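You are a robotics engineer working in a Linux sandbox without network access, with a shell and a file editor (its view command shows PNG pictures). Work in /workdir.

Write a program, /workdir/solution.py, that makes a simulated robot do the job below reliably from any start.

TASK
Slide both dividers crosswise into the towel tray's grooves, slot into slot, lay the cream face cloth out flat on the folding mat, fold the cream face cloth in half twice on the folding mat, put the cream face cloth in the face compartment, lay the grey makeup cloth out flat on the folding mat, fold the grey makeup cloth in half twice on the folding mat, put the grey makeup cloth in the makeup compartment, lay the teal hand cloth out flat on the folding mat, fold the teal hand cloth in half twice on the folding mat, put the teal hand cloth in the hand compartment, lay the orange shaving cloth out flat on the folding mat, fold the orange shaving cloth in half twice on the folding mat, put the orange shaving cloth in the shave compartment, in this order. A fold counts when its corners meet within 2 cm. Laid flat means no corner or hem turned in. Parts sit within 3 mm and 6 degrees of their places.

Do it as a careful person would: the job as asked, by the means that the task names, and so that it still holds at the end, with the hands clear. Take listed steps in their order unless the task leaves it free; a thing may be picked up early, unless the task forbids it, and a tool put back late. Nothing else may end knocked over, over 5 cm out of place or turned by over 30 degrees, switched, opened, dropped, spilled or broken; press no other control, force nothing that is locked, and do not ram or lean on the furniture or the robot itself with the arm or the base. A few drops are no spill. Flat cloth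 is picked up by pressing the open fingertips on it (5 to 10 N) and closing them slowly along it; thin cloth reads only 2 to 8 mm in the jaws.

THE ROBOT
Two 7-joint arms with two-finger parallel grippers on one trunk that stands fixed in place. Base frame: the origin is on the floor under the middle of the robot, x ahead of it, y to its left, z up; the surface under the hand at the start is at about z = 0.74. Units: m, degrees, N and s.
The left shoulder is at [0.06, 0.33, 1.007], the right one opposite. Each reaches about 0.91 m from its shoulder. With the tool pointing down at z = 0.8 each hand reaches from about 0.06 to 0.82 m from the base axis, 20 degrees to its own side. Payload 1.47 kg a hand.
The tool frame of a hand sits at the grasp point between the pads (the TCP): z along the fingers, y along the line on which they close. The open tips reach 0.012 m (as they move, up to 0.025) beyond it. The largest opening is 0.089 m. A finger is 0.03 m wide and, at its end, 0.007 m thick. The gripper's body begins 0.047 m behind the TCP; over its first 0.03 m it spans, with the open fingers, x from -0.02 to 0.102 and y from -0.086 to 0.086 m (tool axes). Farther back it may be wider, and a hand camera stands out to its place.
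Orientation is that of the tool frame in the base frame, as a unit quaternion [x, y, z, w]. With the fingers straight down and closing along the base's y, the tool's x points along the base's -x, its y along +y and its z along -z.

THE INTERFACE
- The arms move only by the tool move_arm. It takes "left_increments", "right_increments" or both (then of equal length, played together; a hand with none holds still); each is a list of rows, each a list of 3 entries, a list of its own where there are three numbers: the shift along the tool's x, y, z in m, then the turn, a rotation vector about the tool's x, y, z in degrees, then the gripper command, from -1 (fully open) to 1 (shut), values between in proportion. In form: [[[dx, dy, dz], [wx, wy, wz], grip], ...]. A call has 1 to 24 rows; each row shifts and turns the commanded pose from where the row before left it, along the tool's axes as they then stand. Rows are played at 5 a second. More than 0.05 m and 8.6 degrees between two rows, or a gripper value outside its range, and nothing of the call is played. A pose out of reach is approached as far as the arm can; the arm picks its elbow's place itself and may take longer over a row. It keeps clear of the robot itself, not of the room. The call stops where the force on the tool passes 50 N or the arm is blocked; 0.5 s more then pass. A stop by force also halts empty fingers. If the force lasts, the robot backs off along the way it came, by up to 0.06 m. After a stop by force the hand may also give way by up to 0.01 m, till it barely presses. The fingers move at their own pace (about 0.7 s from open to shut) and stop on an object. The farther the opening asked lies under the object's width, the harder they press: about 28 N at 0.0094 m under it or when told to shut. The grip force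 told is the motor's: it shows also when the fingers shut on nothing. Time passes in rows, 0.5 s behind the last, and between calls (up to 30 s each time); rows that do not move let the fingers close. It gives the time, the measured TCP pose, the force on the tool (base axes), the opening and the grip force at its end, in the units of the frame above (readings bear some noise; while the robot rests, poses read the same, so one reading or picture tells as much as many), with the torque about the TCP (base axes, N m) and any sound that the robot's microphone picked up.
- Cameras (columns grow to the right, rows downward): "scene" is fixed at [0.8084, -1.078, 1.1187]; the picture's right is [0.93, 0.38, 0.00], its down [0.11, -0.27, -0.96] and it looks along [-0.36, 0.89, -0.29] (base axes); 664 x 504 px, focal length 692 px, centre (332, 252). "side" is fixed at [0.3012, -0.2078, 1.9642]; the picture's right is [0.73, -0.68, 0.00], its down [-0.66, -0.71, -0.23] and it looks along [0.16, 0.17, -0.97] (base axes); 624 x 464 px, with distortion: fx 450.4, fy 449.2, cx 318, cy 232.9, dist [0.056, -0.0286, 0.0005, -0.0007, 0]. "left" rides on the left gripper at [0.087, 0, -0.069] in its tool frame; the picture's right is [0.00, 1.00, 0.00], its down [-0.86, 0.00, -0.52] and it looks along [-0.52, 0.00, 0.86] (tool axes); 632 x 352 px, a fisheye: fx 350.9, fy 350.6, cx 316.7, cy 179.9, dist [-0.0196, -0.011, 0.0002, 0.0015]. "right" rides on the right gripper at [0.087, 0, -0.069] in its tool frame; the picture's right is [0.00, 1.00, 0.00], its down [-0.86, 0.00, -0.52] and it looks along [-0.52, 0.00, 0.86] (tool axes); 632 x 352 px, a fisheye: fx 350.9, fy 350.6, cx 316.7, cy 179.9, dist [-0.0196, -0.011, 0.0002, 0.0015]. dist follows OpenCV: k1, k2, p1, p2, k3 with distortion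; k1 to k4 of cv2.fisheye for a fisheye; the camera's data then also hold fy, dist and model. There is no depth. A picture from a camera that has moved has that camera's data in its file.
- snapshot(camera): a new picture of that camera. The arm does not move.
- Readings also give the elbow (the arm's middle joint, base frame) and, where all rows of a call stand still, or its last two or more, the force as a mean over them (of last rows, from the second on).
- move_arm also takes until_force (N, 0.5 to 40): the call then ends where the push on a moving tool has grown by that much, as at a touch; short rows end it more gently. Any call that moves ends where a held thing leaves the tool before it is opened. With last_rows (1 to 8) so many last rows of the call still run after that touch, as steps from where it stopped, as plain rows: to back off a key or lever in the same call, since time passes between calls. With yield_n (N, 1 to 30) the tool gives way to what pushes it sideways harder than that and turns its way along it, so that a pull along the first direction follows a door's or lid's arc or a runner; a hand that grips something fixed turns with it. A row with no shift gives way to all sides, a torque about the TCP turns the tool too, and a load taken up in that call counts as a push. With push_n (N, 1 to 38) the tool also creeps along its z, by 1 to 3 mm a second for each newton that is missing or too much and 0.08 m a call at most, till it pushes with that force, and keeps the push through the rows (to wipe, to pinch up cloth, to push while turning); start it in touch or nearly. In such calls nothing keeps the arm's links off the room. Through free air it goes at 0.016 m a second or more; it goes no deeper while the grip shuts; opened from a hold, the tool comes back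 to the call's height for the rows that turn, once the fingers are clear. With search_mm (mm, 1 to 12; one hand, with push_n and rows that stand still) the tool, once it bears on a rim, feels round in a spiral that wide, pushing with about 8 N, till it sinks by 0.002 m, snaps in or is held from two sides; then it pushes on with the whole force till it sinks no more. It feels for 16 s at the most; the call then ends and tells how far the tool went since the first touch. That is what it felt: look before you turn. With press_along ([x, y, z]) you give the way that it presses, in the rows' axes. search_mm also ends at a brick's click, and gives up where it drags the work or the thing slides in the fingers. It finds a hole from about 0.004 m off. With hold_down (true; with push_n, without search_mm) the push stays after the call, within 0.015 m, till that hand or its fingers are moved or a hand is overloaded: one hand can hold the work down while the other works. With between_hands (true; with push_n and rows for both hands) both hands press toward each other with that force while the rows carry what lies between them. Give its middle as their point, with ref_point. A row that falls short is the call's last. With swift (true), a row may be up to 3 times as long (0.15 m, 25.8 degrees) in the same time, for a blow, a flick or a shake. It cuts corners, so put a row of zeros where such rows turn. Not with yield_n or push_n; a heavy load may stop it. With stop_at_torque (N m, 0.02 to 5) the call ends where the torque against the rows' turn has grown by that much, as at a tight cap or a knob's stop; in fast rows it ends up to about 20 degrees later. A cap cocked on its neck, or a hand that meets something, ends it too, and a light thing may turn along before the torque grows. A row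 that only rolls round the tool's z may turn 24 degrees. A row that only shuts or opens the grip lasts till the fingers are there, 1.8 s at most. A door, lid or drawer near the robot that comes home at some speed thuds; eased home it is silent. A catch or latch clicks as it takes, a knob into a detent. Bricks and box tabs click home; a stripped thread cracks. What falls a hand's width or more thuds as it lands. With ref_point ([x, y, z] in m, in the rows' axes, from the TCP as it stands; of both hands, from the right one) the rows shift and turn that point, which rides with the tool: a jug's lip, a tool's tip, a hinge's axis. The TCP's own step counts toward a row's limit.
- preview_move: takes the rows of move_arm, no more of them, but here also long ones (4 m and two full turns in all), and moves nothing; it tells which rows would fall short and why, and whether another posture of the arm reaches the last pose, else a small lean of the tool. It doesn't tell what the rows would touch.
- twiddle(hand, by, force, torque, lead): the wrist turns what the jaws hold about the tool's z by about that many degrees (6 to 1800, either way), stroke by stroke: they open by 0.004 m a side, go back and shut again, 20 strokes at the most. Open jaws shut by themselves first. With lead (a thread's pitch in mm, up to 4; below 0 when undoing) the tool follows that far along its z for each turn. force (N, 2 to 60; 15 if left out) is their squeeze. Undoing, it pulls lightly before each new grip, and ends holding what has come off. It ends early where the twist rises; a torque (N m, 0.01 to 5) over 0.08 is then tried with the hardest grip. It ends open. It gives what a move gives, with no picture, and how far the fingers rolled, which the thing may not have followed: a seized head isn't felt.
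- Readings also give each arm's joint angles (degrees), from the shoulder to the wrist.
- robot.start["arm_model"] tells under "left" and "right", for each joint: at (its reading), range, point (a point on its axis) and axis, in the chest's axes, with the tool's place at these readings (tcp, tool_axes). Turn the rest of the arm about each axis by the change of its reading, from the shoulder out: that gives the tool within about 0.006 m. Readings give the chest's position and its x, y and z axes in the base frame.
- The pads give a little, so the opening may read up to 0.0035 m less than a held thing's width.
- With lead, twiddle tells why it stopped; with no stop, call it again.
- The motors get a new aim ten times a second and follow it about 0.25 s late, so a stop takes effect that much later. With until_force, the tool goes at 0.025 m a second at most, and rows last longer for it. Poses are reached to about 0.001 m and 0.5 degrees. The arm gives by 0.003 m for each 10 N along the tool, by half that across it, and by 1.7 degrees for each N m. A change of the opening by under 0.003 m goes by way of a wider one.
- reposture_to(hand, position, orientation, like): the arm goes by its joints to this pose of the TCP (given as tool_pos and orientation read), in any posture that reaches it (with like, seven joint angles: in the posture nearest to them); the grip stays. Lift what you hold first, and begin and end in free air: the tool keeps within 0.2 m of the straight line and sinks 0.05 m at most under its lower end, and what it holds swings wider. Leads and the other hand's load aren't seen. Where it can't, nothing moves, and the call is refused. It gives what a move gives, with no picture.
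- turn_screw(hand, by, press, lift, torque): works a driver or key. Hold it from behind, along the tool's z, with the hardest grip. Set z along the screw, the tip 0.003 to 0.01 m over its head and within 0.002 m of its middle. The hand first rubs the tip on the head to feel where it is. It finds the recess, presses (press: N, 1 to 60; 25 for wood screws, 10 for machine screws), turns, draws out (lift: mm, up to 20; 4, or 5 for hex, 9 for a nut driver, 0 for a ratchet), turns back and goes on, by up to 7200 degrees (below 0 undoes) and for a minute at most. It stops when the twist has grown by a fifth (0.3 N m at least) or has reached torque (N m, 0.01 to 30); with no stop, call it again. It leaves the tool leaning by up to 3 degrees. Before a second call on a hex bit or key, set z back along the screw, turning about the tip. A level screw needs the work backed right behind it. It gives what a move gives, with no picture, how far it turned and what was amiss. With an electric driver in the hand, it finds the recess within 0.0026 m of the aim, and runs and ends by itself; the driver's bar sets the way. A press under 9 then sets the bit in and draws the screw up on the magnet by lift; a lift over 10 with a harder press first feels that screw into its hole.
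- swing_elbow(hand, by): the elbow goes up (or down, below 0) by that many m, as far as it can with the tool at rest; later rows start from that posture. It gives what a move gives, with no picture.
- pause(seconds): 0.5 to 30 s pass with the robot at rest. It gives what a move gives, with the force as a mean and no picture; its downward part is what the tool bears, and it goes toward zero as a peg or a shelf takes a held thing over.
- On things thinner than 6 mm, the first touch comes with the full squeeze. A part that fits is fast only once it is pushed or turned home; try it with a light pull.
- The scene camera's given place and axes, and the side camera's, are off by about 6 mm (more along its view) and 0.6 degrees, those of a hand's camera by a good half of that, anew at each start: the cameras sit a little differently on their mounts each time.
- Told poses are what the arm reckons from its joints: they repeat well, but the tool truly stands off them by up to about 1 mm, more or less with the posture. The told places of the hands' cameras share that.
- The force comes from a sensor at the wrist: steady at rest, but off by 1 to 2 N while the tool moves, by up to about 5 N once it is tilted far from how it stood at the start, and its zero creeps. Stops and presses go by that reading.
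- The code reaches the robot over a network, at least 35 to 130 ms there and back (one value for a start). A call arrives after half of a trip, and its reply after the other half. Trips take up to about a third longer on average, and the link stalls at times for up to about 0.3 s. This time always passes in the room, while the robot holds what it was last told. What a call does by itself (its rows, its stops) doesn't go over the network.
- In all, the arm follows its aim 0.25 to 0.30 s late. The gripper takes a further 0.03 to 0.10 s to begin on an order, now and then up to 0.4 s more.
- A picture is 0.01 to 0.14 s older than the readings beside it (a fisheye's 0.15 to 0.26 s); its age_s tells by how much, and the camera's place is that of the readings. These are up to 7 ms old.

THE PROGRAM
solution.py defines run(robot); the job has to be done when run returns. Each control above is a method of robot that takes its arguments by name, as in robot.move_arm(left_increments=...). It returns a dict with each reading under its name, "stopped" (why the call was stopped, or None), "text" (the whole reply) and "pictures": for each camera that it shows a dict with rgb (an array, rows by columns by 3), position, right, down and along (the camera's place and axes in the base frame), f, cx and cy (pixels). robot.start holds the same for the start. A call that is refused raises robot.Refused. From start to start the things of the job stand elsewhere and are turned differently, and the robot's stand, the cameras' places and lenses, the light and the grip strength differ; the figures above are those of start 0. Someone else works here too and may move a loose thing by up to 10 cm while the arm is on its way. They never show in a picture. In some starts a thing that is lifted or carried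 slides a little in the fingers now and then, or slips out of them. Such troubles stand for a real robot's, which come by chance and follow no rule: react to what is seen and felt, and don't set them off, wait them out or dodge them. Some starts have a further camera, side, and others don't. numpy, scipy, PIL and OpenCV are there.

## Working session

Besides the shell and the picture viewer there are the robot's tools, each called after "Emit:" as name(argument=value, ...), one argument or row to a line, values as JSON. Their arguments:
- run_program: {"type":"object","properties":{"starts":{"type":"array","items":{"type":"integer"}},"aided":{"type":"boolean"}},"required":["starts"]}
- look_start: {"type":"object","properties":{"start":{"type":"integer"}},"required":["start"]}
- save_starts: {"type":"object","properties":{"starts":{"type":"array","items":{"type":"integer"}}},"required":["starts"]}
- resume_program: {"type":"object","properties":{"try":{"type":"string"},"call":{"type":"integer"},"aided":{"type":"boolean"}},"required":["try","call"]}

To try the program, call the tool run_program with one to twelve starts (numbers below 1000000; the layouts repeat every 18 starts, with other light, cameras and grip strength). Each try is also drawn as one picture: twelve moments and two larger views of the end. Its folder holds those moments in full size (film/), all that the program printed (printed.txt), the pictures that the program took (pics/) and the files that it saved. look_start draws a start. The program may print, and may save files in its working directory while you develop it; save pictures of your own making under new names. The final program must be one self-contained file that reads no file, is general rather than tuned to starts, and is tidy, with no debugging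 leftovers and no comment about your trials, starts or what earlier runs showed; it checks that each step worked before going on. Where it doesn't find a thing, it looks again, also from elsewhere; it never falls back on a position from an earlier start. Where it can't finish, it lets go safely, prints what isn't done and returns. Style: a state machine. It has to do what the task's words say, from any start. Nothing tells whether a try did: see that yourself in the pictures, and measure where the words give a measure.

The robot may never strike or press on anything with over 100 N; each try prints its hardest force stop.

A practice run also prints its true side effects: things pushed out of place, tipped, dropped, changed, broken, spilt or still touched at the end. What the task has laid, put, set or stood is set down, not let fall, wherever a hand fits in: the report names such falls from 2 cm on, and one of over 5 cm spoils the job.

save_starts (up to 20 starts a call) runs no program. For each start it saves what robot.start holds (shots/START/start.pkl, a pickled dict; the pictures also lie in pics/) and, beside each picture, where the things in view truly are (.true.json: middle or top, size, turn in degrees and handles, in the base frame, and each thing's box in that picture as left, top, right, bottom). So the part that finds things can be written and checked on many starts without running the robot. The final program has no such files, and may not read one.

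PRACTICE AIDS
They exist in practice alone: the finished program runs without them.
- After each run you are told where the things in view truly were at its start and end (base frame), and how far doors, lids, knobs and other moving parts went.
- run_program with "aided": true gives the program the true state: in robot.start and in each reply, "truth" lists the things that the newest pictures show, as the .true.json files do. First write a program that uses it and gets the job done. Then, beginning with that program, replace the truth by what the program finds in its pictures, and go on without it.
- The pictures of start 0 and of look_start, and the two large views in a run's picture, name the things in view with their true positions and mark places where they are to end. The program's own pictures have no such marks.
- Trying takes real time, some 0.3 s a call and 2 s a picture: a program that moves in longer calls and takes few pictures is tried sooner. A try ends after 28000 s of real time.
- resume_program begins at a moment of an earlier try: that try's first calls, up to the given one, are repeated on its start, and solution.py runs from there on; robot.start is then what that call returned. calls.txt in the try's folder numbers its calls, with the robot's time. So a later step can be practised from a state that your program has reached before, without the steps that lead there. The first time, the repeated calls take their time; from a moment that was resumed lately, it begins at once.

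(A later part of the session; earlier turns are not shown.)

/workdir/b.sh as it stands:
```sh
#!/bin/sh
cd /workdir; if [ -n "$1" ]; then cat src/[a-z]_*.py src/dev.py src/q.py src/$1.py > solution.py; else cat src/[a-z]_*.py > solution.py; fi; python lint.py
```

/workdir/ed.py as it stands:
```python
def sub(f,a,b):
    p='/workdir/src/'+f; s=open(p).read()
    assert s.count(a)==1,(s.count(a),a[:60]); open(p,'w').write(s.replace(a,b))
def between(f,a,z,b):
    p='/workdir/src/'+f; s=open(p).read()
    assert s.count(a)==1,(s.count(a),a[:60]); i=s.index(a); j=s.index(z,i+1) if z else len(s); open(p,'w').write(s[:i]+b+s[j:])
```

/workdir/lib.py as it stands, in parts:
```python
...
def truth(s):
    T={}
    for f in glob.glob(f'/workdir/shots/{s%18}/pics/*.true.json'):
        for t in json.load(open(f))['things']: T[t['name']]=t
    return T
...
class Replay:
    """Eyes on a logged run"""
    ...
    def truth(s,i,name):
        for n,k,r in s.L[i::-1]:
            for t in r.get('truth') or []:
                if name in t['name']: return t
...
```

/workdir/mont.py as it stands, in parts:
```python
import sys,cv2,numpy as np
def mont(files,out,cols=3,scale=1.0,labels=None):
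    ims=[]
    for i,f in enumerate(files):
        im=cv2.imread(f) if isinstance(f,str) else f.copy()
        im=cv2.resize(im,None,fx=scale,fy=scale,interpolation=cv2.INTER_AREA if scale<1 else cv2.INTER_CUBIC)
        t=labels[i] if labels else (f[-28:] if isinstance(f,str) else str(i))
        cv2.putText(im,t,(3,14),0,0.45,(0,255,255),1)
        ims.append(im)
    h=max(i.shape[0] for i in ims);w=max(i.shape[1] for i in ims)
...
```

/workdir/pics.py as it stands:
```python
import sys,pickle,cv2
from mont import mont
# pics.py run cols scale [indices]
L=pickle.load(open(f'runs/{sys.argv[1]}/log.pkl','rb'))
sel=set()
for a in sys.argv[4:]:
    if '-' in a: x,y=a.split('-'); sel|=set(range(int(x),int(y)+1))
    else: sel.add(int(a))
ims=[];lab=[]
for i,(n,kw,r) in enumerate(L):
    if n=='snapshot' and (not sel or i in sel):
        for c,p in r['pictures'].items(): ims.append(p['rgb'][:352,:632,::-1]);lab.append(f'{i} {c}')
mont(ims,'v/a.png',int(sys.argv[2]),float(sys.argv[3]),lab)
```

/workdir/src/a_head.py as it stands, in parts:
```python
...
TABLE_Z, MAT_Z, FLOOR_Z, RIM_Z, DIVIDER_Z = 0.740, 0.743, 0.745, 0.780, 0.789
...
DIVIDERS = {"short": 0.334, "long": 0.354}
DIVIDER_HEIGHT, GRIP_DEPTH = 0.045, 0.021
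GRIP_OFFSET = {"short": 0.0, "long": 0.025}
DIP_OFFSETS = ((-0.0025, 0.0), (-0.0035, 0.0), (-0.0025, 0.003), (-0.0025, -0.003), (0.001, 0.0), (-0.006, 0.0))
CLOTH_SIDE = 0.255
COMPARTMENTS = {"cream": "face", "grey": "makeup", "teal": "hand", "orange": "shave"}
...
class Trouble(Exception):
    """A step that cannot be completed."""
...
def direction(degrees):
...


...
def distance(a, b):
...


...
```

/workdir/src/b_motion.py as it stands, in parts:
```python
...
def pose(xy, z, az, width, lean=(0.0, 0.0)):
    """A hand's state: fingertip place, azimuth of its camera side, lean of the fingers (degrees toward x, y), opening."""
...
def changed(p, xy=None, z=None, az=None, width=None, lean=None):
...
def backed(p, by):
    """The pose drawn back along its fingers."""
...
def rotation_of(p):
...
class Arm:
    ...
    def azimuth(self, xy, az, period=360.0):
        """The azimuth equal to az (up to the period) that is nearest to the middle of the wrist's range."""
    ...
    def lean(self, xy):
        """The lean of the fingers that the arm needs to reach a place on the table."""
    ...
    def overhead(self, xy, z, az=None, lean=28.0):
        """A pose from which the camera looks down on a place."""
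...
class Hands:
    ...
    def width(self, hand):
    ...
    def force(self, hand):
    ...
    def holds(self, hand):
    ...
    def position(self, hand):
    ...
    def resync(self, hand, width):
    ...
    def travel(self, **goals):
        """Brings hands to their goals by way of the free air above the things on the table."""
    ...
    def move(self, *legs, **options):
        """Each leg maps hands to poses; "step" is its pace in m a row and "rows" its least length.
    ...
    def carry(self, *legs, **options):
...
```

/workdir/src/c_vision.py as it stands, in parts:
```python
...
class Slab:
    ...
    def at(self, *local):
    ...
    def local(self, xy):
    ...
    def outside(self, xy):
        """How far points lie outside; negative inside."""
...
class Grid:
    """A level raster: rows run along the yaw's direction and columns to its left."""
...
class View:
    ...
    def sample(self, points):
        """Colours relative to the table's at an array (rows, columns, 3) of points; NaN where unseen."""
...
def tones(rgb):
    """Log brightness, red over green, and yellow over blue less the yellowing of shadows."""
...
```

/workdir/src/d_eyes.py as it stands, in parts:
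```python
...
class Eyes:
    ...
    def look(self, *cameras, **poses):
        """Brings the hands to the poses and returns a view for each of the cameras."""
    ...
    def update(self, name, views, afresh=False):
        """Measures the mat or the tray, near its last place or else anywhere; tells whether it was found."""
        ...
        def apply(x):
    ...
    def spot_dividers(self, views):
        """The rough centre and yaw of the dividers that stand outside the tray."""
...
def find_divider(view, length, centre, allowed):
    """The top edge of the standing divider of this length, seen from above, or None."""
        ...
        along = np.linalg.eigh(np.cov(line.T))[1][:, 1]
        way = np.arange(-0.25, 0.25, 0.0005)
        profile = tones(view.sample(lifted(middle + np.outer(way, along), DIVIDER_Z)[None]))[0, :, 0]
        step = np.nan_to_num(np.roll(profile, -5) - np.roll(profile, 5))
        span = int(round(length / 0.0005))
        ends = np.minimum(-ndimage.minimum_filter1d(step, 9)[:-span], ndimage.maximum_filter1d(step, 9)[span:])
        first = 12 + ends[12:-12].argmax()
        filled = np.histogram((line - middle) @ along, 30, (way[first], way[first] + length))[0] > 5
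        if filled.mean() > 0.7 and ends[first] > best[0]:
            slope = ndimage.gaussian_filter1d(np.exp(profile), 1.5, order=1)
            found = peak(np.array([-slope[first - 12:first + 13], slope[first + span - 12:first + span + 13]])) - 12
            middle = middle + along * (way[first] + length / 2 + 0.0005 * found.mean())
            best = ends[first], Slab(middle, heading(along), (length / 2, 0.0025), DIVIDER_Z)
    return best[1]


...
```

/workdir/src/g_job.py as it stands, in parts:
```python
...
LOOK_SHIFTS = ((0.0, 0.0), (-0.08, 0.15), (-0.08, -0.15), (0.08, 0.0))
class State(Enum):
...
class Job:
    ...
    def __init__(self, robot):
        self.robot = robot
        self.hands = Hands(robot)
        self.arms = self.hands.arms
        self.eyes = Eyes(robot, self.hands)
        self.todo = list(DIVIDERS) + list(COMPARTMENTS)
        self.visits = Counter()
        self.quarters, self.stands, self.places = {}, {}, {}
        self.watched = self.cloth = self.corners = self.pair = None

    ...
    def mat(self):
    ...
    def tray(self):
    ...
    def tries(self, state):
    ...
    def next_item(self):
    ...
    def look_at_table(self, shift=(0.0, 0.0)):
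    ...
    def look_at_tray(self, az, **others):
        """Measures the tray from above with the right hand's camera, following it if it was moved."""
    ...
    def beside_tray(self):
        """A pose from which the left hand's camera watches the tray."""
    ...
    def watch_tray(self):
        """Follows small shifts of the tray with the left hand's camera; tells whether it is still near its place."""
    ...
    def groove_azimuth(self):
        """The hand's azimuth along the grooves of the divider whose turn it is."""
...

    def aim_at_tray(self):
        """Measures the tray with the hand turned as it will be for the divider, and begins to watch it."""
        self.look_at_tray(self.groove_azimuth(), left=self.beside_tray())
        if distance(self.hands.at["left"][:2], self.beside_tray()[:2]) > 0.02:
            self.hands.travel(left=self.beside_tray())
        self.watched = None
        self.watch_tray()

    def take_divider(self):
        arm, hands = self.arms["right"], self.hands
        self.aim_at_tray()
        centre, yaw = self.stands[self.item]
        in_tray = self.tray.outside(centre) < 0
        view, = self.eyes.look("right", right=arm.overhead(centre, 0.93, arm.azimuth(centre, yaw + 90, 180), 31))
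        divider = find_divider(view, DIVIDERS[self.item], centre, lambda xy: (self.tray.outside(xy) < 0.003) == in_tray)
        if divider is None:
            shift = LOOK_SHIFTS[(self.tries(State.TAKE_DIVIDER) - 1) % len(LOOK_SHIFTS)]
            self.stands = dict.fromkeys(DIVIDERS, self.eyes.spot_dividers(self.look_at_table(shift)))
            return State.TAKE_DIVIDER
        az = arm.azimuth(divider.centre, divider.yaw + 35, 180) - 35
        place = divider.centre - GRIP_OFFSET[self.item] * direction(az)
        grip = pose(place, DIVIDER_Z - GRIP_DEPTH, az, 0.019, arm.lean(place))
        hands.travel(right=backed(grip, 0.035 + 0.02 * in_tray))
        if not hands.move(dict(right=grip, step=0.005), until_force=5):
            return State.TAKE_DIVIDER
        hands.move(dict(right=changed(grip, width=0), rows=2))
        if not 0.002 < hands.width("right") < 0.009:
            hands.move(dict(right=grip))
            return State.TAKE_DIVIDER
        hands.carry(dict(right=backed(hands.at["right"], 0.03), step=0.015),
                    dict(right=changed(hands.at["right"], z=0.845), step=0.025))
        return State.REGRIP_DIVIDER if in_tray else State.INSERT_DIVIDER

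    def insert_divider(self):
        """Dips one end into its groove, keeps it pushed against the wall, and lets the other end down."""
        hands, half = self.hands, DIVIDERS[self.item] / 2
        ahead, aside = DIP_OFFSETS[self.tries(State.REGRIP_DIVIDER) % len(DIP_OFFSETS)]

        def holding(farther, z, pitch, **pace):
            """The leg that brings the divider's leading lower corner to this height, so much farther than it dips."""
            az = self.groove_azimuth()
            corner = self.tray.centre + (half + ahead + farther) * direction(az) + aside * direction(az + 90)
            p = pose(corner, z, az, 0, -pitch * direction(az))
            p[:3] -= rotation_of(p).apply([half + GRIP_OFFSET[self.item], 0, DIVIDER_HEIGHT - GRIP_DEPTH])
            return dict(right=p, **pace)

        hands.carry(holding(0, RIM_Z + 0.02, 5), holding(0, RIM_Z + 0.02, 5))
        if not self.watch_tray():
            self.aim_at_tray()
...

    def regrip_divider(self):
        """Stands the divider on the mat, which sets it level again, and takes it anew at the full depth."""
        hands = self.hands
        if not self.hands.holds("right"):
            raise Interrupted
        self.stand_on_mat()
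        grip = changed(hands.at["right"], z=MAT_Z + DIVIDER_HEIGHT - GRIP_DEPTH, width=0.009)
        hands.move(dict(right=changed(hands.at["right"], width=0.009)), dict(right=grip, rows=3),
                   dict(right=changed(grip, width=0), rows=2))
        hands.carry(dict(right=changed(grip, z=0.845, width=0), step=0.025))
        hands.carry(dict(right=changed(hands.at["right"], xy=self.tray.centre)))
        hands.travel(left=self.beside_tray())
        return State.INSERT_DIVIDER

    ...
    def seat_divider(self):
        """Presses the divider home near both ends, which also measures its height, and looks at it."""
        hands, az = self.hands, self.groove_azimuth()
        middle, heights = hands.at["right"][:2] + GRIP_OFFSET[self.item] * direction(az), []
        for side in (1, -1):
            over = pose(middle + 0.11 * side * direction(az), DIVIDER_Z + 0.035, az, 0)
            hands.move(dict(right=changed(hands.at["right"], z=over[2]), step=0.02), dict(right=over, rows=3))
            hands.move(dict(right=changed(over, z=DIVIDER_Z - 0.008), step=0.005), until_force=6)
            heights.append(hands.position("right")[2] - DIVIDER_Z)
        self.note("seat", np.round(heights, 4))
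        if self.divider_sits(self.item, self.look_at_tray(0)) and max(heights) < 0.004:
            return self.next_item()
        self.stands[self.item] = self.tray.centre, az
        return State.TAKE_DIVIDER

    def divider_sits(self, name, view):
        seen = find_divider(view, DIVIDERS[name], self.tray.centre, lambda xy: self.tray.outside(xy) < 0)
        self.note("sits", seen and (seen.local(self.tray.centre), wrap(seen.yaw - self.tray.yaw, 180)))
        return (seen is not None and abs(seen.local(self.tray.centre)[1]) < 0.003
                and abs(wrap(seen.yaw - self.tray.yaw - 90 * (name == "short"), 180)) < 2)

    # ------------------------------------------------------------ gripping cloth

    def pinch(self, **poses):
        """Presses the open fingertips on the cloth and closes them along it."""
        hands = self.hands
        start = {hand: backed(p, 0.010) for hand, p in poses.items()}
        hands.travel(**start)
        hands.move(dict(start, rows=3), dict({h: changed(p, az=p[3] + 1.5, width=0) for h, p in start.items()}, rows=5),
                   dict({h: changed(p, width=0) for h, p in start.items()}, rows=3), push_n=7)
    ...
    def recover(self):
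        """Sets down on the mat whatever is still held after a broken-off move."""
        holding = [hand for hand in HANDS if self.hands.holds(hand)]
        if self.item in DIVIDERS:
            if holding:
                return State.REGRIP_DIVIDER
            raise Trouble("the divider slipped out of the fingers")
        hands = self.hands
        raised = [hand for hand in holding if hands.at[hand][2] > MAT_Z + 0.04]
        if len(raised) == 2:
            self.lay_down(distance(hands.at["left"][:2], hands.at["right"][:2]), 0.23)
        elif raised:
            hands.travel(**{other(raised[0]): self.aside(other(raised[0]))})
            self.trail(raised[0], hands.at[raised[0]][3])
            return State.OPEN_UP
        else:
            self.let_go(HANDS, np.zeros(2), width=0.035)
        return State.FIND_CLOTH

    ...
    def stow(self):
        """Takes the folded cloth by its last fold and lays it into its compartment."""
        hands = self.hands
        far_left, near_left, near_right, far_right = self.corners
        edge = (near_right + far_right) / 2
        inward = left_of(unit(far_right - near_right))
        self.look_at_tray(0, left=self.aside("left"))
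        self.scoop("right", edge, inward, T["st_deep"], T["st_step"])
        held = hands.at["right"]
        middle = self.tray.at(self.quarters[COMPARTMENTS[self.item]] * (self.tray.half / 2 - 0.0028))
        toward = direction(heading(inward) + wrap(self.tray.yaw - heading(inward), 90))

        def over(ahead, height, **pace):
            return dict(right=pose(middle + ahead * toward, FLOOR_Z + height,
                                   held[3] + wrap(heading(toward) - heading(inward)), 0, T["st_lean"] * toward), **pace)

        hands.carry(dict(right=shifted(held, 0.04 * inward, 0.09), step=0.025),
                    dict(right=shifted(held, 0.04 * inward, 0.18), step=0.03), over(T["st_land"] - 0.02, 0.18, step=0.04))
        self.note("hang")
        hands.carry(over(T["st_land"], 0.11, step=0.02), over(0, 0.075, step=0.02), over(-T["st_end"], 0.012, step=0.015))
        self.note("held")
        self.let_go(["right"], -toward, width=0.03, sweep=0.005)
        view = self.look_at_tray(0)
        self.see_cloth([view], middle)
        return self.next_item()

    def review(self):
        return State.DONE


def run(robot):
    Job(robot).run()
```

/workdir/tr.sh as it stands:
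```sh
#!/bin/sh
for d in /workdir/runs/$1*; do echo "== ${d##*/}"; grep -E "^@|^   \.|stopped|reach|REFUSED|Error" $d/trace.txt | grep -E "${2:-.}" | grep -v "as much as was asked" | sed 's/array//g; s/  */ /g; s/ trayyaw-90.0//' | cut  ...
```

Emit:
run_program(
  starts=[2001,2006,2009],
  aided=true,
)

```text
start 2001: the program ran to its end; ended at 182 s after 95 calls; force stops 0; side effects: none; picture: runs/017_start2001/film.png
truly, at the start (base frame, m): short tray divider middle [0.645, -0.42, 0.766], turned -90.0 degrees; long tray divider middle [0.685, -0.42, 0.766], turned -90.0 degrees; cream face cloth middle [0.333, 0.323, 0.76], its own corners [[0.261, 0.267, 0.743], [0.354, 0.254, 0.744], [0.418, 0.27, 0.743], [0.292, 0.444, 0.748]], 37% lying open; folding mat top [0.365, 0.0, 0.743], turned -90.0 degrees; face compartment top [0.339, -0.305, 0.745], turned -90.0 degrees; grey makeup cloth middle [0.664, 0.337, 0.76], its own corners [[0.716, 0.264, 0.743], [0.734, 0.365, 0.744], [0.717, 0.422, 0.743], [0.546, 0.297, 0.748]], 36% lying open; makeup compartment top [0.339, -0.476, 0.745], turned -90.0 degrees; teal hand cloth middle [0.641, 0.128, 0.759], its own corners [[0.639, 0.209, 0.75], [0.695, 0.124, 0.743], [0.509, 0.09, 0.747], [0.723, 0.044, 0.746]], 37% lying open; hand compartment top [0.52, -0.305, 0.745], turned -90.0 degrees; orange shaving cloth middle [0.596, -0.111, 0.759], its own corners [[0.535, -0.031, 0.743], [0.551, -0.126, 0.743], [0.55, -0.201, 0.745], [0.722, -0.068, 0.749]], 39% lying open; shave compartment top [0.52, -0.476, 0.745], turned -90.0 degrees; bamboo towel tray middle [0.43, -0.39, 0.76], turned -90.0 degrees
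truly, at the end (base frame, m): short tray divider middle [0.431, -0.395, 0.767], turned -90.0 degrees; long tray divider middle [0.295, -0.017, 0.765], turned 0.0 degrees; cream face cloth middle [0.333, 0.323, 0.76], its own corners [[0.261, 0.267, 0.743], [0.354, 0.254, 0.744], [0.418, 0.27, 0.743], [0.292, 0.444, 0.748]], 37% lying open; folding mat top [0.365, 0.0, 0.743], turned -90.0 degrees; face compartment top [0.34, -0.308, 0.745], turned -90.0 degrees; grey makeup cloth middle [0.664, 0.337, 0.76], its own corners [[0.716, 0.264, 0.743], [0.734, 0.365, 0.744], [0.717, 0.422, 0.743], [0.546, 0.297, 0.748]], 36% lying open; makeup compartment top [0.34, -0.479, 0.745], turned -90.0 degrees; teal hand cloth middle [0.641, 0.128, 0.759], its own corners [[0.639, 0.209, 0.75], [0.695, 0.124, 0.743], [0.509, 0.09, 0.747], [0.723, 0.044, 0.746]], 37% lying open; hand compartment top [0.521, -0.308, 0.745], turned -90.0 degrees; orange shaving cloth middle [0.596, -0.111, 0.759], its own corners [[0.535, -0.031, 0.743], [0.551, -0.126, 0.743], [0.55, -0.201, 0.745], [0.722, -0.068, 0.749]], 39% lying open; shave compartment top [0.521, -0.479, 0.745], turned -90.0 degrees
Not done: long, cream - the divider slipped out of the fingers
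wall 175 began 16:53:40

start 2006: the program ran to its end; ended at 236 s after 128 calls; force stops 0; side effects: none; picture: runs/017_start2006/film.png
truly, at the start (base frame, m): short tray divider middle [0.745, -0.37, 0.766], turned -90.0 degrees; long tray divider middle [0.785, -0.37, 0.766], turned -90.0 degrees; cream face cloth middle [0.424, 0.329, 0.76], its own corners [[0.344, 0.283, 0.743], [0.433, 0.289, 0.743], [0.507, 0.273, 0.743], [0.39, 0.455, 0.749]], 38% lying open; folding mat top [0.465, 0.05, 0.743], turned -90.0 degrees; face compartment top [0.439, -0.255, 0.745], turned -90.0 degrees; grey makeup cloth middle [0.754, 0.41, 0.76], its own corners [[0.81, 0.337, 0.743], [0.792, 0.43, 0.742], [0.795, 0.499, 0.746], [0.633, 0.362, 0.749]], 37% lying open; makeup compartment top [0.439, -0.426, 0.745], turned -90.0 degrees; teal hand cloth middle [0.738, 0.182, 0.764], its own corners [[0.815, 0.28, 0.745], [0.811, 0.2, 0.743], [0.629, 0.15, 0.743], [0.691, 0.246, 0.743]], 26% lying open; hand compartment top [0.62, -0.255, 0.745], turned -90.0 degrees; orange shaving cloth middle [0.696, -0.061, 0.759], its own corners [[0.635, 0.019, 0.743], [0.651, -0.076, 0.743], [0.65, -0.151, 0.745], [0.822, -0.018, 0.749]], 39% lying open; shave compartment top [0.62, -0.426, 0.745], turned -90.0 degrees; bamboo towel tray middle [0.53, -0.34, 0.76], turned -90.0 degrees
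truly, at the end (base frame, m): short tray divider middle [0.54, -0.342, 0.767], turned -90.0 degrees; long tray divider middle [0.401, 0.036, 0.765], turned 1.0 degrees; cream face cloth middle [0.424, 0.329, 0.76], its own corners [[0.344, 0.283, 0.743], [0.433, 0.289, 0.743], [0.507, 0.273, 0.743], [0.39, 0.455, 0.749]], 38% lying open; folding mat top [0.465, 0.05, 0.743], turned -90.0 degrees; face compartment top [0.449, -0.258, 0.745], turned -90.0 degrees; grey makeup cloth middle [0.754, 0.41, 0.76], its own corners [[0.81, 0.337, 0.743], [0.792, 0.43, 0.742], [0.795, 0.499, 0.746], [0.633, 0.362, 0.749]], 37% lying open; makeup compartment top [0.45, -0.429, 0.745], turned -90.0 degrees; teal hand cloth middle [0.738, 0.182, 0.764], its own corners [[0.815, 0.28, 0.745], [0.811, 0.2, 0.743], [0.629, 0.15, 0.743], [0.691, 0.246, 0.743]], 26% lying open; hand compartment top [0.63, -0.257, 0.745], turned -90.0 degrees; orange shaving cloth middle [0.696, -0.061, 0.759], its own corners [[0.635, 0.019, 0.743], [0.651, -0.076, 0.743], [0.65, -0.151, 0.745], [0.822, -0.018, 0.749]], 39% lying open; shave compartment top [0.631, -0.428, 0.745], turned -90.0 degrees
Not done: long, cream - dev loops
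wall 219 began 16:53:39

start 2009: the program ran to its end; ended at 129 s after 93 calls; force stops 0; side effects: none; picture: runs/017_start2009/film.png
truly, at the start (base frame, m): short tray divider middle [0.645, -0.27, 0.766], turned -90.0 degrees; long tray divider middle [0.685, -0.27, 0.766], turned -90.0 degrees; cream face cloth middle [0.336, 0.432, 0.759], its own corners [[0.27, 0.365, 0.743], [0.356, 0.397, 0.742], [0.433, 0.41, 0.745], [0.274, 0.548, 0.75]], 36% lying open; folding mat top [0.365, 0.15, 0.743], turned -90.0 degrees; face compartment top [0.34, -0.155, 0.745], turned -90.0 degrees; grey makeup cloth middle [0.648, 0.498, 0.76], its own corners [[0.701, 0.423, 0.743], [0.687, 0.515, 0.743], [0.69, 0.585, 0.748], [0.531, 0.451, 0.749]], 37% lying open; makeup compartment top [0.34, -0.325, 0.745], turned -90.0 degrees; teal hand cloth middle [0.633, 0.289, 0.762], its own corners [[0.635, 0.364, 0.746], [0.694, 0.279, 0.743], [0.502, 0.245, 0.749], [0.71, 0.31, 0.77]], 25% lying open; hand compartment top [0.521, -0.155, 0.745], turned -90.0 degrees; orange shaving cloth middle [0.596, 0.04, 0.759], its own corners [[0.535, 0.119, 0.743], [0.551, 0.024, 0.743], [0.55, -0.051, 0.745], [0.722, 0.082, 0.749]], 39% lying open; shave compartment top [0.521, -0.325, 0.745], turned -90.0 degrees; bamboo towel tray middle [0.43, -0.24, 0.76], turned -90.0 degrees
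truly, at the end (base frame, m): short tray divider middle [0.433, -0.245, 0.767], turned -90.0 degrees; long tray divider middle [0.433, -0.245, 0.767], turned 0.0 degrees; cream face cloth middle [0.336, 0.432, 0.759], its own corners [[0.27, 0.365, 0.743], [0.356, 0.397, 0.742], [0.433, 0.41, 0.745], [0.274, 0.548, 0.75]], 36% lying open; folding mat top [0.365, 0.15, 0.743], turned -90.0 degrees; face compartment top [0.342, -0.16, 0.745], turned -90.0 degrees; grey makeup cloth middle [0.648, 0.498, 0.76], its own corners [[0.701, 0.423, 0.743], [0.687, 0.515, 0.743], [0.69, 0.585, 0.748], [0.531, 0.451, 0.749]], 37% lying open; makeup compartment top [0.342, -0.331, 0.745], turned -90.0 degrees; teal hand cloth middle [0.633, 0.289, 0.762], its own corners [[0.635, 0.364, 0.746], [0.694, 0.279, 0.743], [0.502, 0.245, 0.749], [0.71, 0.31, 0.77]], 25% lying open; hand compartment top [0.523, -0.16, 0.745], turned -90.0 degrees; orange shaving cloth middle [0.596, 0.04, 0.759], its own corners [[0.535, 0.119, 0.743], [0.551, 0.024, 0.743], [0.55, -0.051, 0.745], [0.722, 0.082, 0.749]], 39% lying open; shave compartment top [0.523, -0.331, 0.745], turned -90.0 degrees; bamboo towel tray middle [0.433, -0.245, 0.76], turned -90.0 degrees
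Not done: long, cream - dev loops
wall 141 began 16:53:39
```

```bash
cd /workdir; ./tr.sh 017 . 200
```

```text
== 017_start2001
@17 t=22 short SURVEY -> TAKE_DIVIDER [215.5 -29.5 -1.5] yaw-90.0 tilt0
 . cal (([-0.2, -0.7]), -0.09) (([-0.7, -1.3]), -0.01)
@26 t=40 short TAKE_DIVIDER -> INSERT_DIVIDER [213.5 -29.5 75.5] yaw-90.0 tilt0
 . dip True [-0.06 -0.03 0. ] | [-0.5 0.5 36.5] yaw-90.0 tilt5
 . level [-0.5 1.2 0.3] [-0.03 -0.05 -0.01] | [ 0.5 -0.5 21.5] yaw-90.0 tilt1
 . down 0.0009 [-0.3 -0.4 3. ] | [ 0.5 -0.5 -0.5] yaw-90.0 tilt0
@32 t=49 short INSERT_DIVIDER -> SEAT_DIVIDER [ 0.5 -0.5 -0.5] yaw-90.0 tilt0
 . seat [0.001 0.0009] | [ 0.5 -0.5 -0.5] yaw-90.0 tilt0
 . sits (([0.0015, 0.0003]), -89.96346065385427) | [ 0.5 -0.5 -0.5] yaw-90.0 tilt0
@38 t=62 short SEAT_DIVIDER -> TAKE_DIVIDER [ 0.5 -0.5 -0.5] yaw-90.0 tilt0
@47 t=72 long TAKE_DIVIDER -> INSERT_DIVIDER [254.5 -26.5 75.5] yaw-90.0 tilt0
 . dip True [-0.02 0. 0. ] | [-0.5 -1.5 36.5] yaw0.0 tilt5
 . level [ 1.2 -0.4 2.5] [-0.02 0.36 0. ] | [ 1.5 -1.5 20.5] yaw0.0 tilt5
 . down 0.0209 [0. 0.1 1.3] | [ 0.5 -1.5 18.5] yaw0.0 tilt6
@52 t=82 long INSERT_DIVIDER -> REGRIP_DIVIDER [ 0.5 -1.5 18.5] yaw0.0 tilt6
@60 t=105 long REGRIP_DIVIDER -> INSERT_DIVIDER [24.5 0.5 73.5] yaw0.0 tilt0
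 . dip True [0. 0.03 0. ] | [-1.5 -0.5 35.5] yaw0.0 tilt5
 . level [ 0.2 -0.1 0.7] [-0.04 0.07 0. ] | [ 0.5 -0.5 18.5] yaw0.0 tilt5
 . down 0.0184 [-1.1 0.1 -2.3] | [ 0.5 -1.5 19.5] yaw0.0 tilt6
@65 t=112 long INSERT_DIVIDER -> REGRIP_DIVIDER [ 0.5 -1.5 19.5] yaw0.0 tilt6
@73 t=131 long REGRIP_DIVIDER -> INSERT_DIVIDER [22.5 -0.5 72.5] yaw0.0 tilt0
 . dip True [ 0. -0.32 0.1 ] | [-1.5 2.5 37.5] yaw0.0 tilt1
@76 t=135 long INSERT_DIVIDER -> REGRIP_DIVIDER [-1.5 2.5 37.5] yaw0.0 tilt1
@84 t=158 long REGRIP_DIVIDER -> INSERT_DIVIDER [24.5 -0.5 69.5] yaw0.0 tilt3
 . dip False [-0.01 -0.05 0. ] | [-3.5 -4.5 49.5] yaw0.0 tilt6
@87 t=162 long INSERT_DIVIDER -> REGRIP_DIVIDER [-3.5 -4.5 49.5] yaw0.0 tilt6
#93 move t=179.7 w=1 r=4 R[0.2739,-0.0162,0.87] F[0.0,-0.5,0.0] w0.0 g22.5 stopped in row 4 (right hand): the held thing left the tool; the commanded pose is now the {'stopped in row 4 (right hand)': 
@93 t=180 long REGRIP_DIVIDER -> RECOVER [-135.5 376.5 -2.5] yaw0.0 tilt0
== 017_start2006
@17 t=23 short SURVEY -> TAKE_DIVIDER [215.5 -29.5 -1.5] yaw-90.0 tilt0
 . cal (([-2.5, 1.3]), 0.23) (([-1.4, 0.5]), 0.2)
@26 t=41 short TAKE_DIVIDER -> INSERT_DIVIDER [214.5 -30.5 75.5] yaw-90.0 tilt0
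 . dip True [ 0.07 -0.01 0.01] | [-0.5 0.5 36.5] yaw-90.0 tilt5
 . level [0.5 1. 0.2] [ 0.06 0.02 -0.12] | [ 0.5 -0.5 22.5] yaw-90.0 tilt0
 . down 0.001 [1.7 0. 2.4] | [ 0.5 0.5 -0.5] yaw-90.0 tilt0
@32 t=50 short INSERT_DIVIDER -> SEAT_DIVIDER [-0.5 0.5 -0.5] yaw-90.0 tilt0
 . seat [0.001 0.0009] | [-0.5 0.5 -0.5] yaw-90.0 tilt0
 . sits (([0.0005, 0.0007]), -89.95676965028144) | [-0.5 0.5 -0.5] yaw-90.0 tilt0
@38 t=62 short SEAT_DIVIDER -> TAKE_DIVIDER [-0.5 0.5 -0.5] yaw-90.0 tilt0
@47 t=73 long TAKE_DIVIDER -> INSERT_DIVIDER [255.5 -25.5 76.5] yaw-90.0 tilt3
 . dip True [ 0.02 -0.04 0. ] | [ 1.5 1.5 35.5] yaw0.0 tilt5
 . level [-0.5 -0.2 -0.4] [-0.02 -0.01 -0.02] | [ 0.5 0.5 20.5] yaw0.0 tilt0
 . down 0.0018 [-0.3 -0.2 2.4] | [ 0.5 0.5 -0.5] yaw0.0 tilt0
@53 t=84 long INSERT_DIVIDER -> SEAT_DIVIDER [ 0.5 0.5 -0.5] yaw0.0 tilt0
 . seat [0.0009 0.0007] | [ 0.5 0.5 -0.5] yaw0.0 tilt0
 . sits None | [ 0.5 0.5 -0.5] yaw0.0 tilt0
@59 t=96 long SEAT_DIVIDER -> TAKE_DIVIDER [ 0.5 0.5 -0.5] yaw0.0 tilt0
@68 t=109 long TAKE_DIVIDER -> REGRIP_DIVIDER [ 0.5 0.5 76.5] yaw0.0 tilt0
@76 t=127 long REGRIP_DIVIDER -> INSERT_DIVIDER [26.5 1.5 75.5] yaw0.0 tilt0
 . dip True [-0.03 -0.02 -0.1 ] | [ 0.5 -0.5 35.5] yaw0.0 tilt5
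 . level [-0.8 -0.5 6.1] [-0.03 0.29 -0.03] | [ 1.5 -0.5 21.5] yaw1.0 tilt4
 . down 0.0235 [-0.1 -0.2 -0.7] | [ 1.5 -0.5 20.5] yaw1.0 tilt5
@81 t=135 long INSERT_DIVIDER -> REGRIP_DIVIDER [ 1.5 -0.5 20.5] yaw1.0 tilt5
@89 t=159 long REGRIP_DIVIDER -> INSERT_DIVIDER [22.5 1.5 75.5] yaw1.0 tilt0
 . dip True [ 0.02 -0.23 0.04] | [ 1.5 4.5 38.5] yaw0.0 tilt1
@92 t=163 long INSERT_DIVIDER -> REGRIP_DIVIDER [ 1.5 4.5 38.5] yaw0.0 tilt1
@100 t=181 long REGRIP_DIVIDER -> INSERT_DIVIDER [27.5 1.5 76.5] yaw0.0 tilt0
 . dip False [-0.01 -0.26 -0.01] | [ 4.5 -2.5 44.5] yaw0.0 tilt3
@103 t=185 long INSERT_DIVIDER -> REGRIP_DIVIDER [ 4.5 -2.5 44.5] yaw0.0 tilt3
@111 t=203 long REGRIP_DIVIDER -> INSERT_DIVIDER [27.5 0.5 75.5] yaw1.0 tilt0
 . dip True [ 0.01 -0.38 0.02] | [ 7.5 1.5 38.5] yaw0.0 tilt1
@114 t=206 long INSERT_DIVIDER -> REGRIP_DIVIDER [ 7.5 1.5 38.5] yaw0.0 tilt1
@122 t=224 long REGRIP_DIVIDER -> INSERT_DIVIDER [26.5 1.5 76.5] yaw0.0 tilt0
== 017_start2009
@17 t=23 short SURVEY -> TAKE_DIVIDER [214.5 -29.5 -1.5] yaw-90.0 tilt0
 . cal (([-1.9, 0.1]), -0.02) (([-1.9, -0. ]), 0.02)
@26 t=41 short TAKE_DIVIDER -> INSERT_DIVIDER [212.5 -29.5 75.5] yaw-90.0 tilt0
 . dip True [ 0.01 -0.04 0.05] | [-0.5 -1.5 36.5] yaw-90.0 tilt5
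 . level [ 0.6 0.7 -0.4] [-0.02 0. -0.04] | [-0.5 -0.5 21.5] yaw-90.0 tilt0
 . down 0.0013 [0.2 0.3 0.2] | [-0.5 -0.5 -0.5] yaw-90.0 tilt0
@32 t=51 short INSERT_DIVIDER -> SEAT_DIVIDER [-0.5 -0.5 -0.5] yaw-90.0 tilt0
 . seat [0.001 0.0008] | [-0.5 -0.5 -0.5] yaw-90.0 tilt0
 . sits (([0. , 0.0007]), -89.8368504497098) | [-0.5 -0.5 -0.5] yaw-90.0 tilt0
@38 t=64 short SEAT_DIVIDER -> TAKE_DIVIDER [-0.5 -0.5 -0.5] yaw-90.0 tilt0
@47 t=75 long TAKE_DIVIDER -> INSERT_DIVIDER [253.5 -24.5 74.5] yaw-90.0 tilt0
 . dip True [ 0.03 0.03 -0.01] | [-1.5 0.5 37.5] yaw0.0 tilt5
 . level [ 0.5 -0.2 -0.6] [ 0.05 0.01 -0.09] | [ 0.5 0.5 21.5] yaw0.0 tilt0
 . down 0.0008 [0.3 0. 0.4] | [ 0.5 0.5 -0.5] yaw0.0 tilt0
@53 t=86 long INSERT_DIVIDER -> SEAT_DIVIDER [ 0.5 0.5 -0.5] yaw0.0 tilt0
 . seat [0.001 0.0011] | [ 0.5 0.5 -0.5] yaw0.0 tilt0
 . sits None | [ 0.5 0.5 -0.5] yaw0.0 tilt0
@59 t=97 long SEAT_DIVIDER -> TAKE_DIVIDER [ 0.5 0.5 -0.5] yaw0.0 tilt0
@67 t=103 long TAKE_DIVIDER -> TAKE_DIVIDER [ 0.5 0.5 -0.5] yaw0.0 tilt0
@75 t=111 long TAKE_DIVIDER -> TAKE_DIVIDER [ 0.5 0.5 -0.5] yaw0.0 tilt0
@83 t=119 long TAKE_DIVIDER -> TAKE_DIVIDER [ 0.5 0.5 -0.5] yaw0.0 tilt0
@91 t=127 long TAKE_DIVIDER -> TAKE_DIVIDER [ 0.5 0.5 -0.5] yaw0.0 tilt0
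```

```bash
cd /workdir; python - <<'E'
from lib import *
for run,rng in (('017_start2001',list(range(46,66))+list(range(80,94))),('017_start2009',range(46,53))):
    R=Replay(run); print(run)
    for i in rng:
        n,k,r=R.L[i]
        if n!='move_arm' or 'right_increments' not in k: continue
        t=R.truth(i,'long'); rot=Rotation.from_quat(r['right_orientation']); o=rot.inv().apply(np.array(t['centre'])-r['right_tool_pos'])
        print(i,r['time'],r['right_tool_pos'],'pitch',round(np.degrees(rot.apply([1,0,0])[2]),1),'inh',(o*1e3).round(1),t['centre'],t['tilt'],t['foot_top_z'],R.truth(i,'face comp')['top'][:2],R.truth(i,'short')['centre'],'S' if r['stopped'] else '')
E
python pics.py 017_start2009 2 1.0 59 64
```

```text
017_start2001
46 70.8 [0.6844, -0.3963, 0.7928] pitch 0.1 inh [23.7  0.5 25.8] [0.684, -0.42, 0.767] 0 [0.744, 0.789] [0.339, -0.309] [0.43, -0.395, 0.767] 
47 72.5 [0.6838, -0.3967, 0.8695] pitch 0.2 inh [24.2 -0.3 26.6] [0.684, -0.421, 0.843] 0 [0.821, 0.866] [0.339, -0.309] [0.43, -0.395, 0.767] 
48 76.0 [0.407, -0.3946, 0.8648] pitch -4.7 inh [23.2  0.1 26. ] [0.428, -0.395, 0.837] 5 [0.799, 0.874] [0.339, -0.309] [0.43, -0.395, 0.767] 
50 78.2 [0.4079, -0.3959, 0.832] pitch -5.3 inh [23.6  0.3 25.9] [0.429, -0.396, 0.804] 5 [0.765, 0.842] [0.339, -0.309] [0.43, -0.395, 0.767] 
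51 80.6 [0.4109, -0.3957, 0.8159] pitch -0.8 inh [23.5  0.4 27.6] [0.434, -0.396, 0.788] 5 [0.751, 0.825] [0.342, -0.309] [0.432, -0.395, 0.767] 
52 81.7 [0.4107, -0.3958, 0.8135] pitch -0.7 inh [22.6  0.4 27.2] [0.433, -0.396, 0.786] 6 [0.746, 0.825] [0.342, -0.309] [0.432, -0.395, 0.767] S
53 83.1 [0.4093, -0.3956, 0.8702] pitch -0.3 inh [22.9 -0.4 27.1] [0.432, -0.395, 0.843] 5 [0.804, 0.881] [0.34, -0.309] [0.43, -0.395, 0.767] 
55 88.6 [0.275, -0.0152, 0.8238] pitch 1.1 inh [22.2 -0.1 38.3] [0.298, -0.015, 0.786] 7 [0.743, 0.829] [0.34, -0.309] [0.43, -0.395, 0.767] 
56 90.5 [0.2759, -0.0161, 0.8003] pitch 0.9 inh [24.5 -0.1 34.7] [0.301, -0.016, 0.766] 0 [0.743, 0.788] [0.34, -0.309] [0.43, -0.395, 0.767] S
57 97.8 [0.2761, -0.0154, 0.7923] pitch 0.3 inh [24.7  0.6 26.5] [0.301, -0.016, 0.766] 1 [0.743, 0.788] [0.34, -0.309] [0.43, -0.395, 0.767] 
58 99.2 [0.2756, -0.0158, 0.8701] pitch 0.5 inh [25.2  0.4 27.3] [0.301, -0.016, 0.843] 0 [0.82, 0.866] [0.34, -0.309] [0.43, -0.395, 0.767] 
59 102.4 [0.4301, -0.3941, 0.8673] pitch 0.5 inh [24.7 -0.1 26.5] [0.455, -0.394, 0.841] 0 [0.818, 0.863] [0.34, -0.309] [0.43, -0.395, 0.767] 
61 106.7 [0.407, -0.3949, 0.8641] pitch -5.3 inh [24.6  0.  27. ] [0.429, -0.395, 0.835] 6 [0.795, 0.875] [0.34, -0.309] [0.43, -0.395, 0.767] 
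63 109.0 [0.4071, -0.3949, 0.8323] pitch -5.0 inh [24.4  0.2 27.3] [0.429, -0.395, 0.803] 5 [0.764, 0.842] [0.34, -0.309] [0.43, -0.395, 0.767] 
64 111.4 [0.4107, -0.3954, 0.8149] pitch -0.1 inh [23.4 -0.2 28.9] [0.434, -0.395, 0.786] 5 [0.748, 0.825] [0.343, -0.309] [0.433, -0.395, 0.767] 
65 112.5 [0.4102, -0.3952, 0.811] pitch -0.1 inh [22.8 -0.  24. ] [0.433, -0.395, 0.787] 6 [0.746, 0.827] [0.342, -0.308] [0.432, -0.395, 0.768] S
80 144.3 [0.2759, -0.0154, 0.7944] pitch -0.2 inh [23.2  0.5 28.3] [0.299, -0.016, 0.766] 0 [0.743, 0.788] [0.34, -0.308] [0.431, -0.395, 0.767] S
81 151.2 [0.2753, -0.0157, 0.7918] pitch 0.3 inh [23.5  0.2 25.9] [0.299, -0.016, 0.766] 0 [0.743, 0.788] [0.34, -0.308] [0.431, -0.395, 0.767] 
82 152.6 [0.2747, -0.0161, 0.8698] pitch 0.5 inh [23.1 -0.1 26. ] [0.298, -0.016, 0.844] 0 [0.821, 0.866] [0.34, -0.308] [0.431, -0.395, 0.767] 
83 155.8 [0.432, -0.3944, 0.8703] pitch 0.2 inh [22.9 -0.4 33.4] [0.455, -0.394, 0.837] 3 [0.804, 0.869] [0.34, -0.308] [0.431, -0.395, 0.767] 
85 160.1 [0.4095, -0.3987, 0.867] pitch -4.6 inh [22.2 -0.5 33.3] [0.429, -0.398, 0.832] 8 [0.784, 0.879] [0.34, -0.308] [0.431, -0.395, 0.767] 
87 162.2 [0.4086, -0.3977, 0.848] pitch -5.2 inh [21.1  0.4 29.2] [0.427, -0.398, 0.817] 6 [0.777, 0.858] [0.34, -0.308] [0.431, -0.395, 0.767] S
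88 163.1 [0.4081, -0.3978, 0.8697] pitch -5.2 inh [21.6  0.3 28.9] [0.427, -0.398, 0.839] 6 [0.799, 0.879] [0.34, -0.308] [0.431, -0.395, 0.767] 
90 168.5 [0.2733, -0.016, 0.8236] pitch -0.0 inh [21.7  0.1 33.6] [0.295, -0.016, 0.79] 2 [0.761, 0.819] [0.34, -0.308] [0.431, -0.395, 0.767] 
91 170.6 [0.274, -0.0157, 0.798] pitch 0.5 inh [21.7  0.3 32.2] [0.296, -0.016, 0.766] 0 [0.743, 0.788] [0.34, -0.308] [0.431, -0.395, 0.767] S
92 177.8 [0.274, -0.0159, 0.7919] pitch -0.1 inh [22.1  0.1 25.9] [0.296, -0.016, 0.766] 0 [0.743, 0.788] [0.34, -0.308] [0.431, -0.395, 0.767] 
93 179.7 [0.2739, -0.0162, 0.87] pitch -0.0 inh [ 21.1   0.7 105. ] [0.295, -0.017, 0.765] 0 [0.743, 0.788] [0.34, -0.308] [0.431, -0.395, 0.767] S
017_start2009
46 73.4 [0.684, -0.245, 0.7924] pitch -0.1 inh [25.   0.1 25.4] [0.684, -0.27, 0.767] 1 [0.744, 0.789] [0.339, -0.16] [0.429, -0.246, 0.767] 
47 75.0 [0.6828, -0.2452, 0.8684] pitch -0.2 inh [24.9 -0.2 26.3] [0.683, -0.27, 0.842] 0 [0.82, 0.865] [0.339, -0.16] [0.429, -0.246, 0.767] 
48 78.2 [0.4052, -0.2462, 0.8643] pitch -4.6 inh [24.9 -0.3 25.4] [0.428, -0.246, 0.837] 5 [0.8, 0.873] [0.339, -0.16] [0.429, -0.246, 0.767] 
50 80.7 [0.4058, -0.2454, 0.8327] pitch -5.0 inh [24.5 -0.3 25.6] [0.428, -0.245, 0.805] 5 [0.767, 0.843] [0.339, -0.16] [0.429, -0.246, 0.767] 
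51 83.3 [0.4086, -0.2447, 0.8154] pitch -0.1 inh [24.5  0.4 26.3] [0.433, -0.245, 0.789] 0 [0.767, 0.812] [0.342, -0.16] [0.432, -0.245, 0.767] 
52 85.3 [0.4078, -0.2447, 0.7934] pitch -0.1 inh [25.3  0.4 26.3] [0.433, -0.245, 0.767] 0 [0.745, 0.79] [0.342, -0.16] [0.433, -0.245, 0.767] S
```

View /workdir/v/a.png

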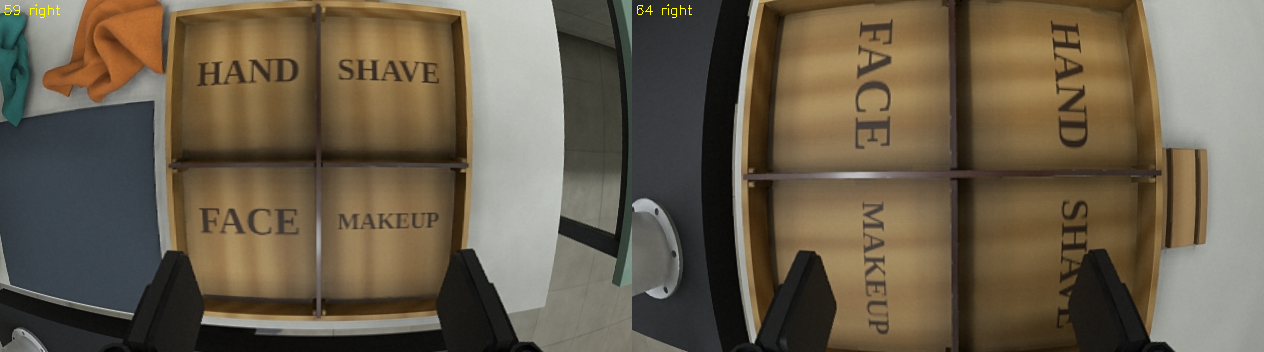

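```bash
cd /workdir; python - <<'E'
from ed import *
f='g_job.py'
between(f,'    def take_divider(self):','    def regrip_divider(self):','''    def take_divider(self):
        """Finds the divider where it was last seen standing, or else searches the table, and lifts it by its middle."""
        arm = self.arms["right"]
        shift = np.array(LOOK_SHIFTS[(self.tries(State.TAKE_DIVIDER) - 1) % len(LOOK_SHIFTS)])
        self.aim_at_tray()
        centre, yaw = self.stands[self.item]
        if self.mat.local(centre)[1] > -0.3:
            self.hands.travel(left=self.aside("left"))
        view, = self.eyes.look("right", right=arm.overhead(centre + shift * (0.4, 0.05), 0.93,
                                                           arm.azimuth(centre, yaw + 90, 180), 31))
        divider = find_divider(view, DIVIDERS[self.item], centre, lambda xy: self.tray.outside(xy) > 0.003)
        if divider is None:
            self.stands[self.item] = self.eyes.spot_dividers(self.look_at_table(shift))
        elif self.lift_divider(divider.centre, divider.yaw):
            return State.INSERT_DIVIDER
        return State.TAKE_DIVIDER

    def lift_divider(self, centre, yaw):
        arm, hands = self.arms["right"], self.hands
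        az = arm.azimuth(centre, yaw + 35, 180) - 35
        place = centre - GRIP_OFFSET[self.item] * direction(az)
        grip = pose(place, DIVIDER_Z - GRIP_DEPTH, az, 0.019, arm.lean(place))
        hands.travel(right=backed(grip, 0.045))
        if not hands.move(dict(right=grip, step=0.005), until_force=5):
            return False
        hands.move(dict(right=changed(grip, width=0), rows=2))
        if not 0.002 < hands.width("right") < 0.009:
            hands.move(dict(right=grip))
            return False
        hands.carry(dict(right=backed(hands.at["right"], 0.03), step=0.015),
                    dict(right=changed(hands.at["right"], z=0.845), step=0.025))
        return True

    def insert_divider(self):
        """Wiggles one end into its groove, keeps it pushed against the wall, and wiggles the other end in."""
        hands, half = self.hands, DIVIDERS[self.item] / 2
        ahead, aside = DIP_OFFSETS[self.tries(State.REGRIP_DIVIDER) % len(DIP_OFFSETS)]

        def holding(farther, z, pitch, sway=0.0, **pace):
            """The leg that brings the divider's leading lower corner to this height, so much farther than it dips."""
            az = self.groove_azimuth()
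            corner = self.tray.centre + (half + ahead + farther) * direction(az) + (aside + sway) * direction(az + 90)
            p = pose(corner, z, az, 0, -pitch * direction(az))
            p[:3] -= rotation_of(p).apply([half + GRIP_OFFSET[self.item], 0, DIVIDER_HEIGHT - GRIP_DEPTH])
            return dict(right=p, **pace)

        def wiggle(first, last, swings):
            return [holding(*stage, 0.0018 * np.sin(k * np.pi / 4), step=0.005)
                    for k, stage in enumerate(np.linspace(first, last, 8 * swings + 1))]

        hover, dipped = holding(0, RIM_Z + 0.02, 5), RIM_Z - 0.014
        hands.carry(hover, dict(hover, left=self.watch_pose))
        if not self.watch_tray():
            self.aim_at_tray()
            return State.INSERT_DIVIDER
        hands.resync("right", 0)
        free = hands.torque("right")
        entered = hands.move(hover, *wiggle((0, RIM_Z, 5), (0, dipped, 5), 1), until_force=5)
        torque = hands.torque("right") - free
        self.note("dip", entered, torque)
        if not entered or torque[:2] @ direction(self.groove_azimuth() + 90) < -0.2:
            return State.REGRIP_DIVIDER
        hands.move(holding(0.005, dipped, 4, step=0.002), *wiggle((0.0065, dipped, 2.5), (0.009, dipped, 0), 2), until_force=12)
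        self.note("level", hands.force("right"), hands.torque("right") - free)
        hands.move(holding(0.0085, FLOOR_Z - 0.002, 0, step=0.005), until_force=8)
        height = hands.position("right")[2] + GRIP_DEPTH - DIVIDER_Z
        self.note("down", height, hands.force("right"))
        if height > 0.014 and hands.holds("right"):
            return State.REGRIP_DIVIDER
        hands.move(dict(right=changed(hands.at["right"], width=0.02)))
        return State.SEAT_DIVIDER

''')
between(f,'    def aim_at_tray(self):','    def take_divider(self):','''    def aim_at_tray(self):
        """Measures the tray with the hand turned as it will be for the divider, and begins to watch it."""
        self.look_at_tray(self.groove_azimuth(), left=self.beside_tray())
        if distance(self.hands.at["left"][:2], self.beside_tray()[:2]) > 0.02:
            self.hands.travel(left=self.beside_tray())
        self.watched, self.watch_pose = None, self.hands.at["left"]
        self.watch_tray()

''')
sub(f,"self.watched = self.cloth","self.watched = self.watch_pose = self.cloth")
sub(f,'''        hands.carry(dict(right=changed(hands.at["right"], xy=self.tray.centre)))
        hands.travel(left=self.beside_tray())
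''','')
between(f,'        if self.divider_sits(self.item','    # ------------------------------------------------------------ gripping cloth','''        view = self.look_at_tray(0)
        if max(heights) > 0.004 and self.lift_divider(middle, az):
            return State.REGRIP_DIVIDER
        if np.abs(heights).max() < 0.004 and self.divider_sits(self.item, view):
            return self.next_item()
        return State.TAKE_DIVIDER

    def divider_sits(self, name, view):
        """Whether the divider's top edge, less yellow than the tray, runs along the tray's middle line."""
        strip = Grid(self.tray.centre, (0.15, 0.02), DIVIDER_Z, yaw=self.tray.yaw + 90 * (name == "short"))
        halves = np.array([np.nanmedian(half, 0) for half in np.array_split(tones(view.sample(strip.points))[..., 2], 2)])
        dips = ndimage.uniform_filter1d(np.median(halves) - halves, 5)
        self.note("sits", dips.max(1), dips.argmax(1) - 20)
        return dips.max(1).min() > 0.12 and np.abs(dips.argmax(1) - 20).max() <= 4

''')
sub(f,'''            raise Trouble("the divider slipped out of the fingers")
''','''            self.stands[self.item] = self.hands.at["right"][:2], self.hands.at["right"][3]
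            return State.TAKE_DIVIDER
''')
sub('d_eyes.py','filled.mean() > 0.7','filled.mean() > 0.55')
between('a_head.py','DIP_OFFSETS =','CLOTH_SIDE','DIP_OFFSETS = ((-0.0025, 0.0), (-0.0035, 0.0), (-0.001, 0.002), (-0.005, -0.002))\n')
E
./b.sh x1; python - <<'E'
from lib import *
class J(Job):
    def __init__(s,R): s.eyes=R.E
    def note(s,*a): print(a)
for run,ii in (('017_start2009',(38,59)),('017_start2006',(38,59)),('017_start2001',(38,))):
    R=Replay(run)
    for i in ii:
        v=R.view(i); R.E.update('tray',[v]); print([J(R).divider_sits(n,v) for n in DIVIDERS])
E
```

```text
built ok 1354 lines
('sits', array([0.293, 0.277], dtype=float32), array([0, 0]))
('sits', array([ 0.047, -0.036], dtype=float32), array([-20, -20]))
[np.True_, np.False_]
('sits', array([0.298, 0.25 ], dtype=float32), array([0, 0]))
('sits', array([0.297, 0.087], dtype=float32), array([1, 1]))
[np.True_, np.False_]
('sits', array([0.299, 0.235], dtype=float32), array([0, 0]))
('sits', array([ 0.037, -0.031], dtype=float32), array([  9, -20]))
[np.True_, np.False_]
('sits', array([0.289, 0.229], dtype=float32), array([-1, -1]))
('sits', array([0.287, 0.077], dtype=float32), array([1, 0]))
[np.True_, np.False_]
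('sits', array([0.299, 0.193], dtype=float32), array([1, 1]))
('sits', array([ 0.05 , -0.036], dtype=float32), array([ -1, -20]))
[np.True_, np.False_]
```

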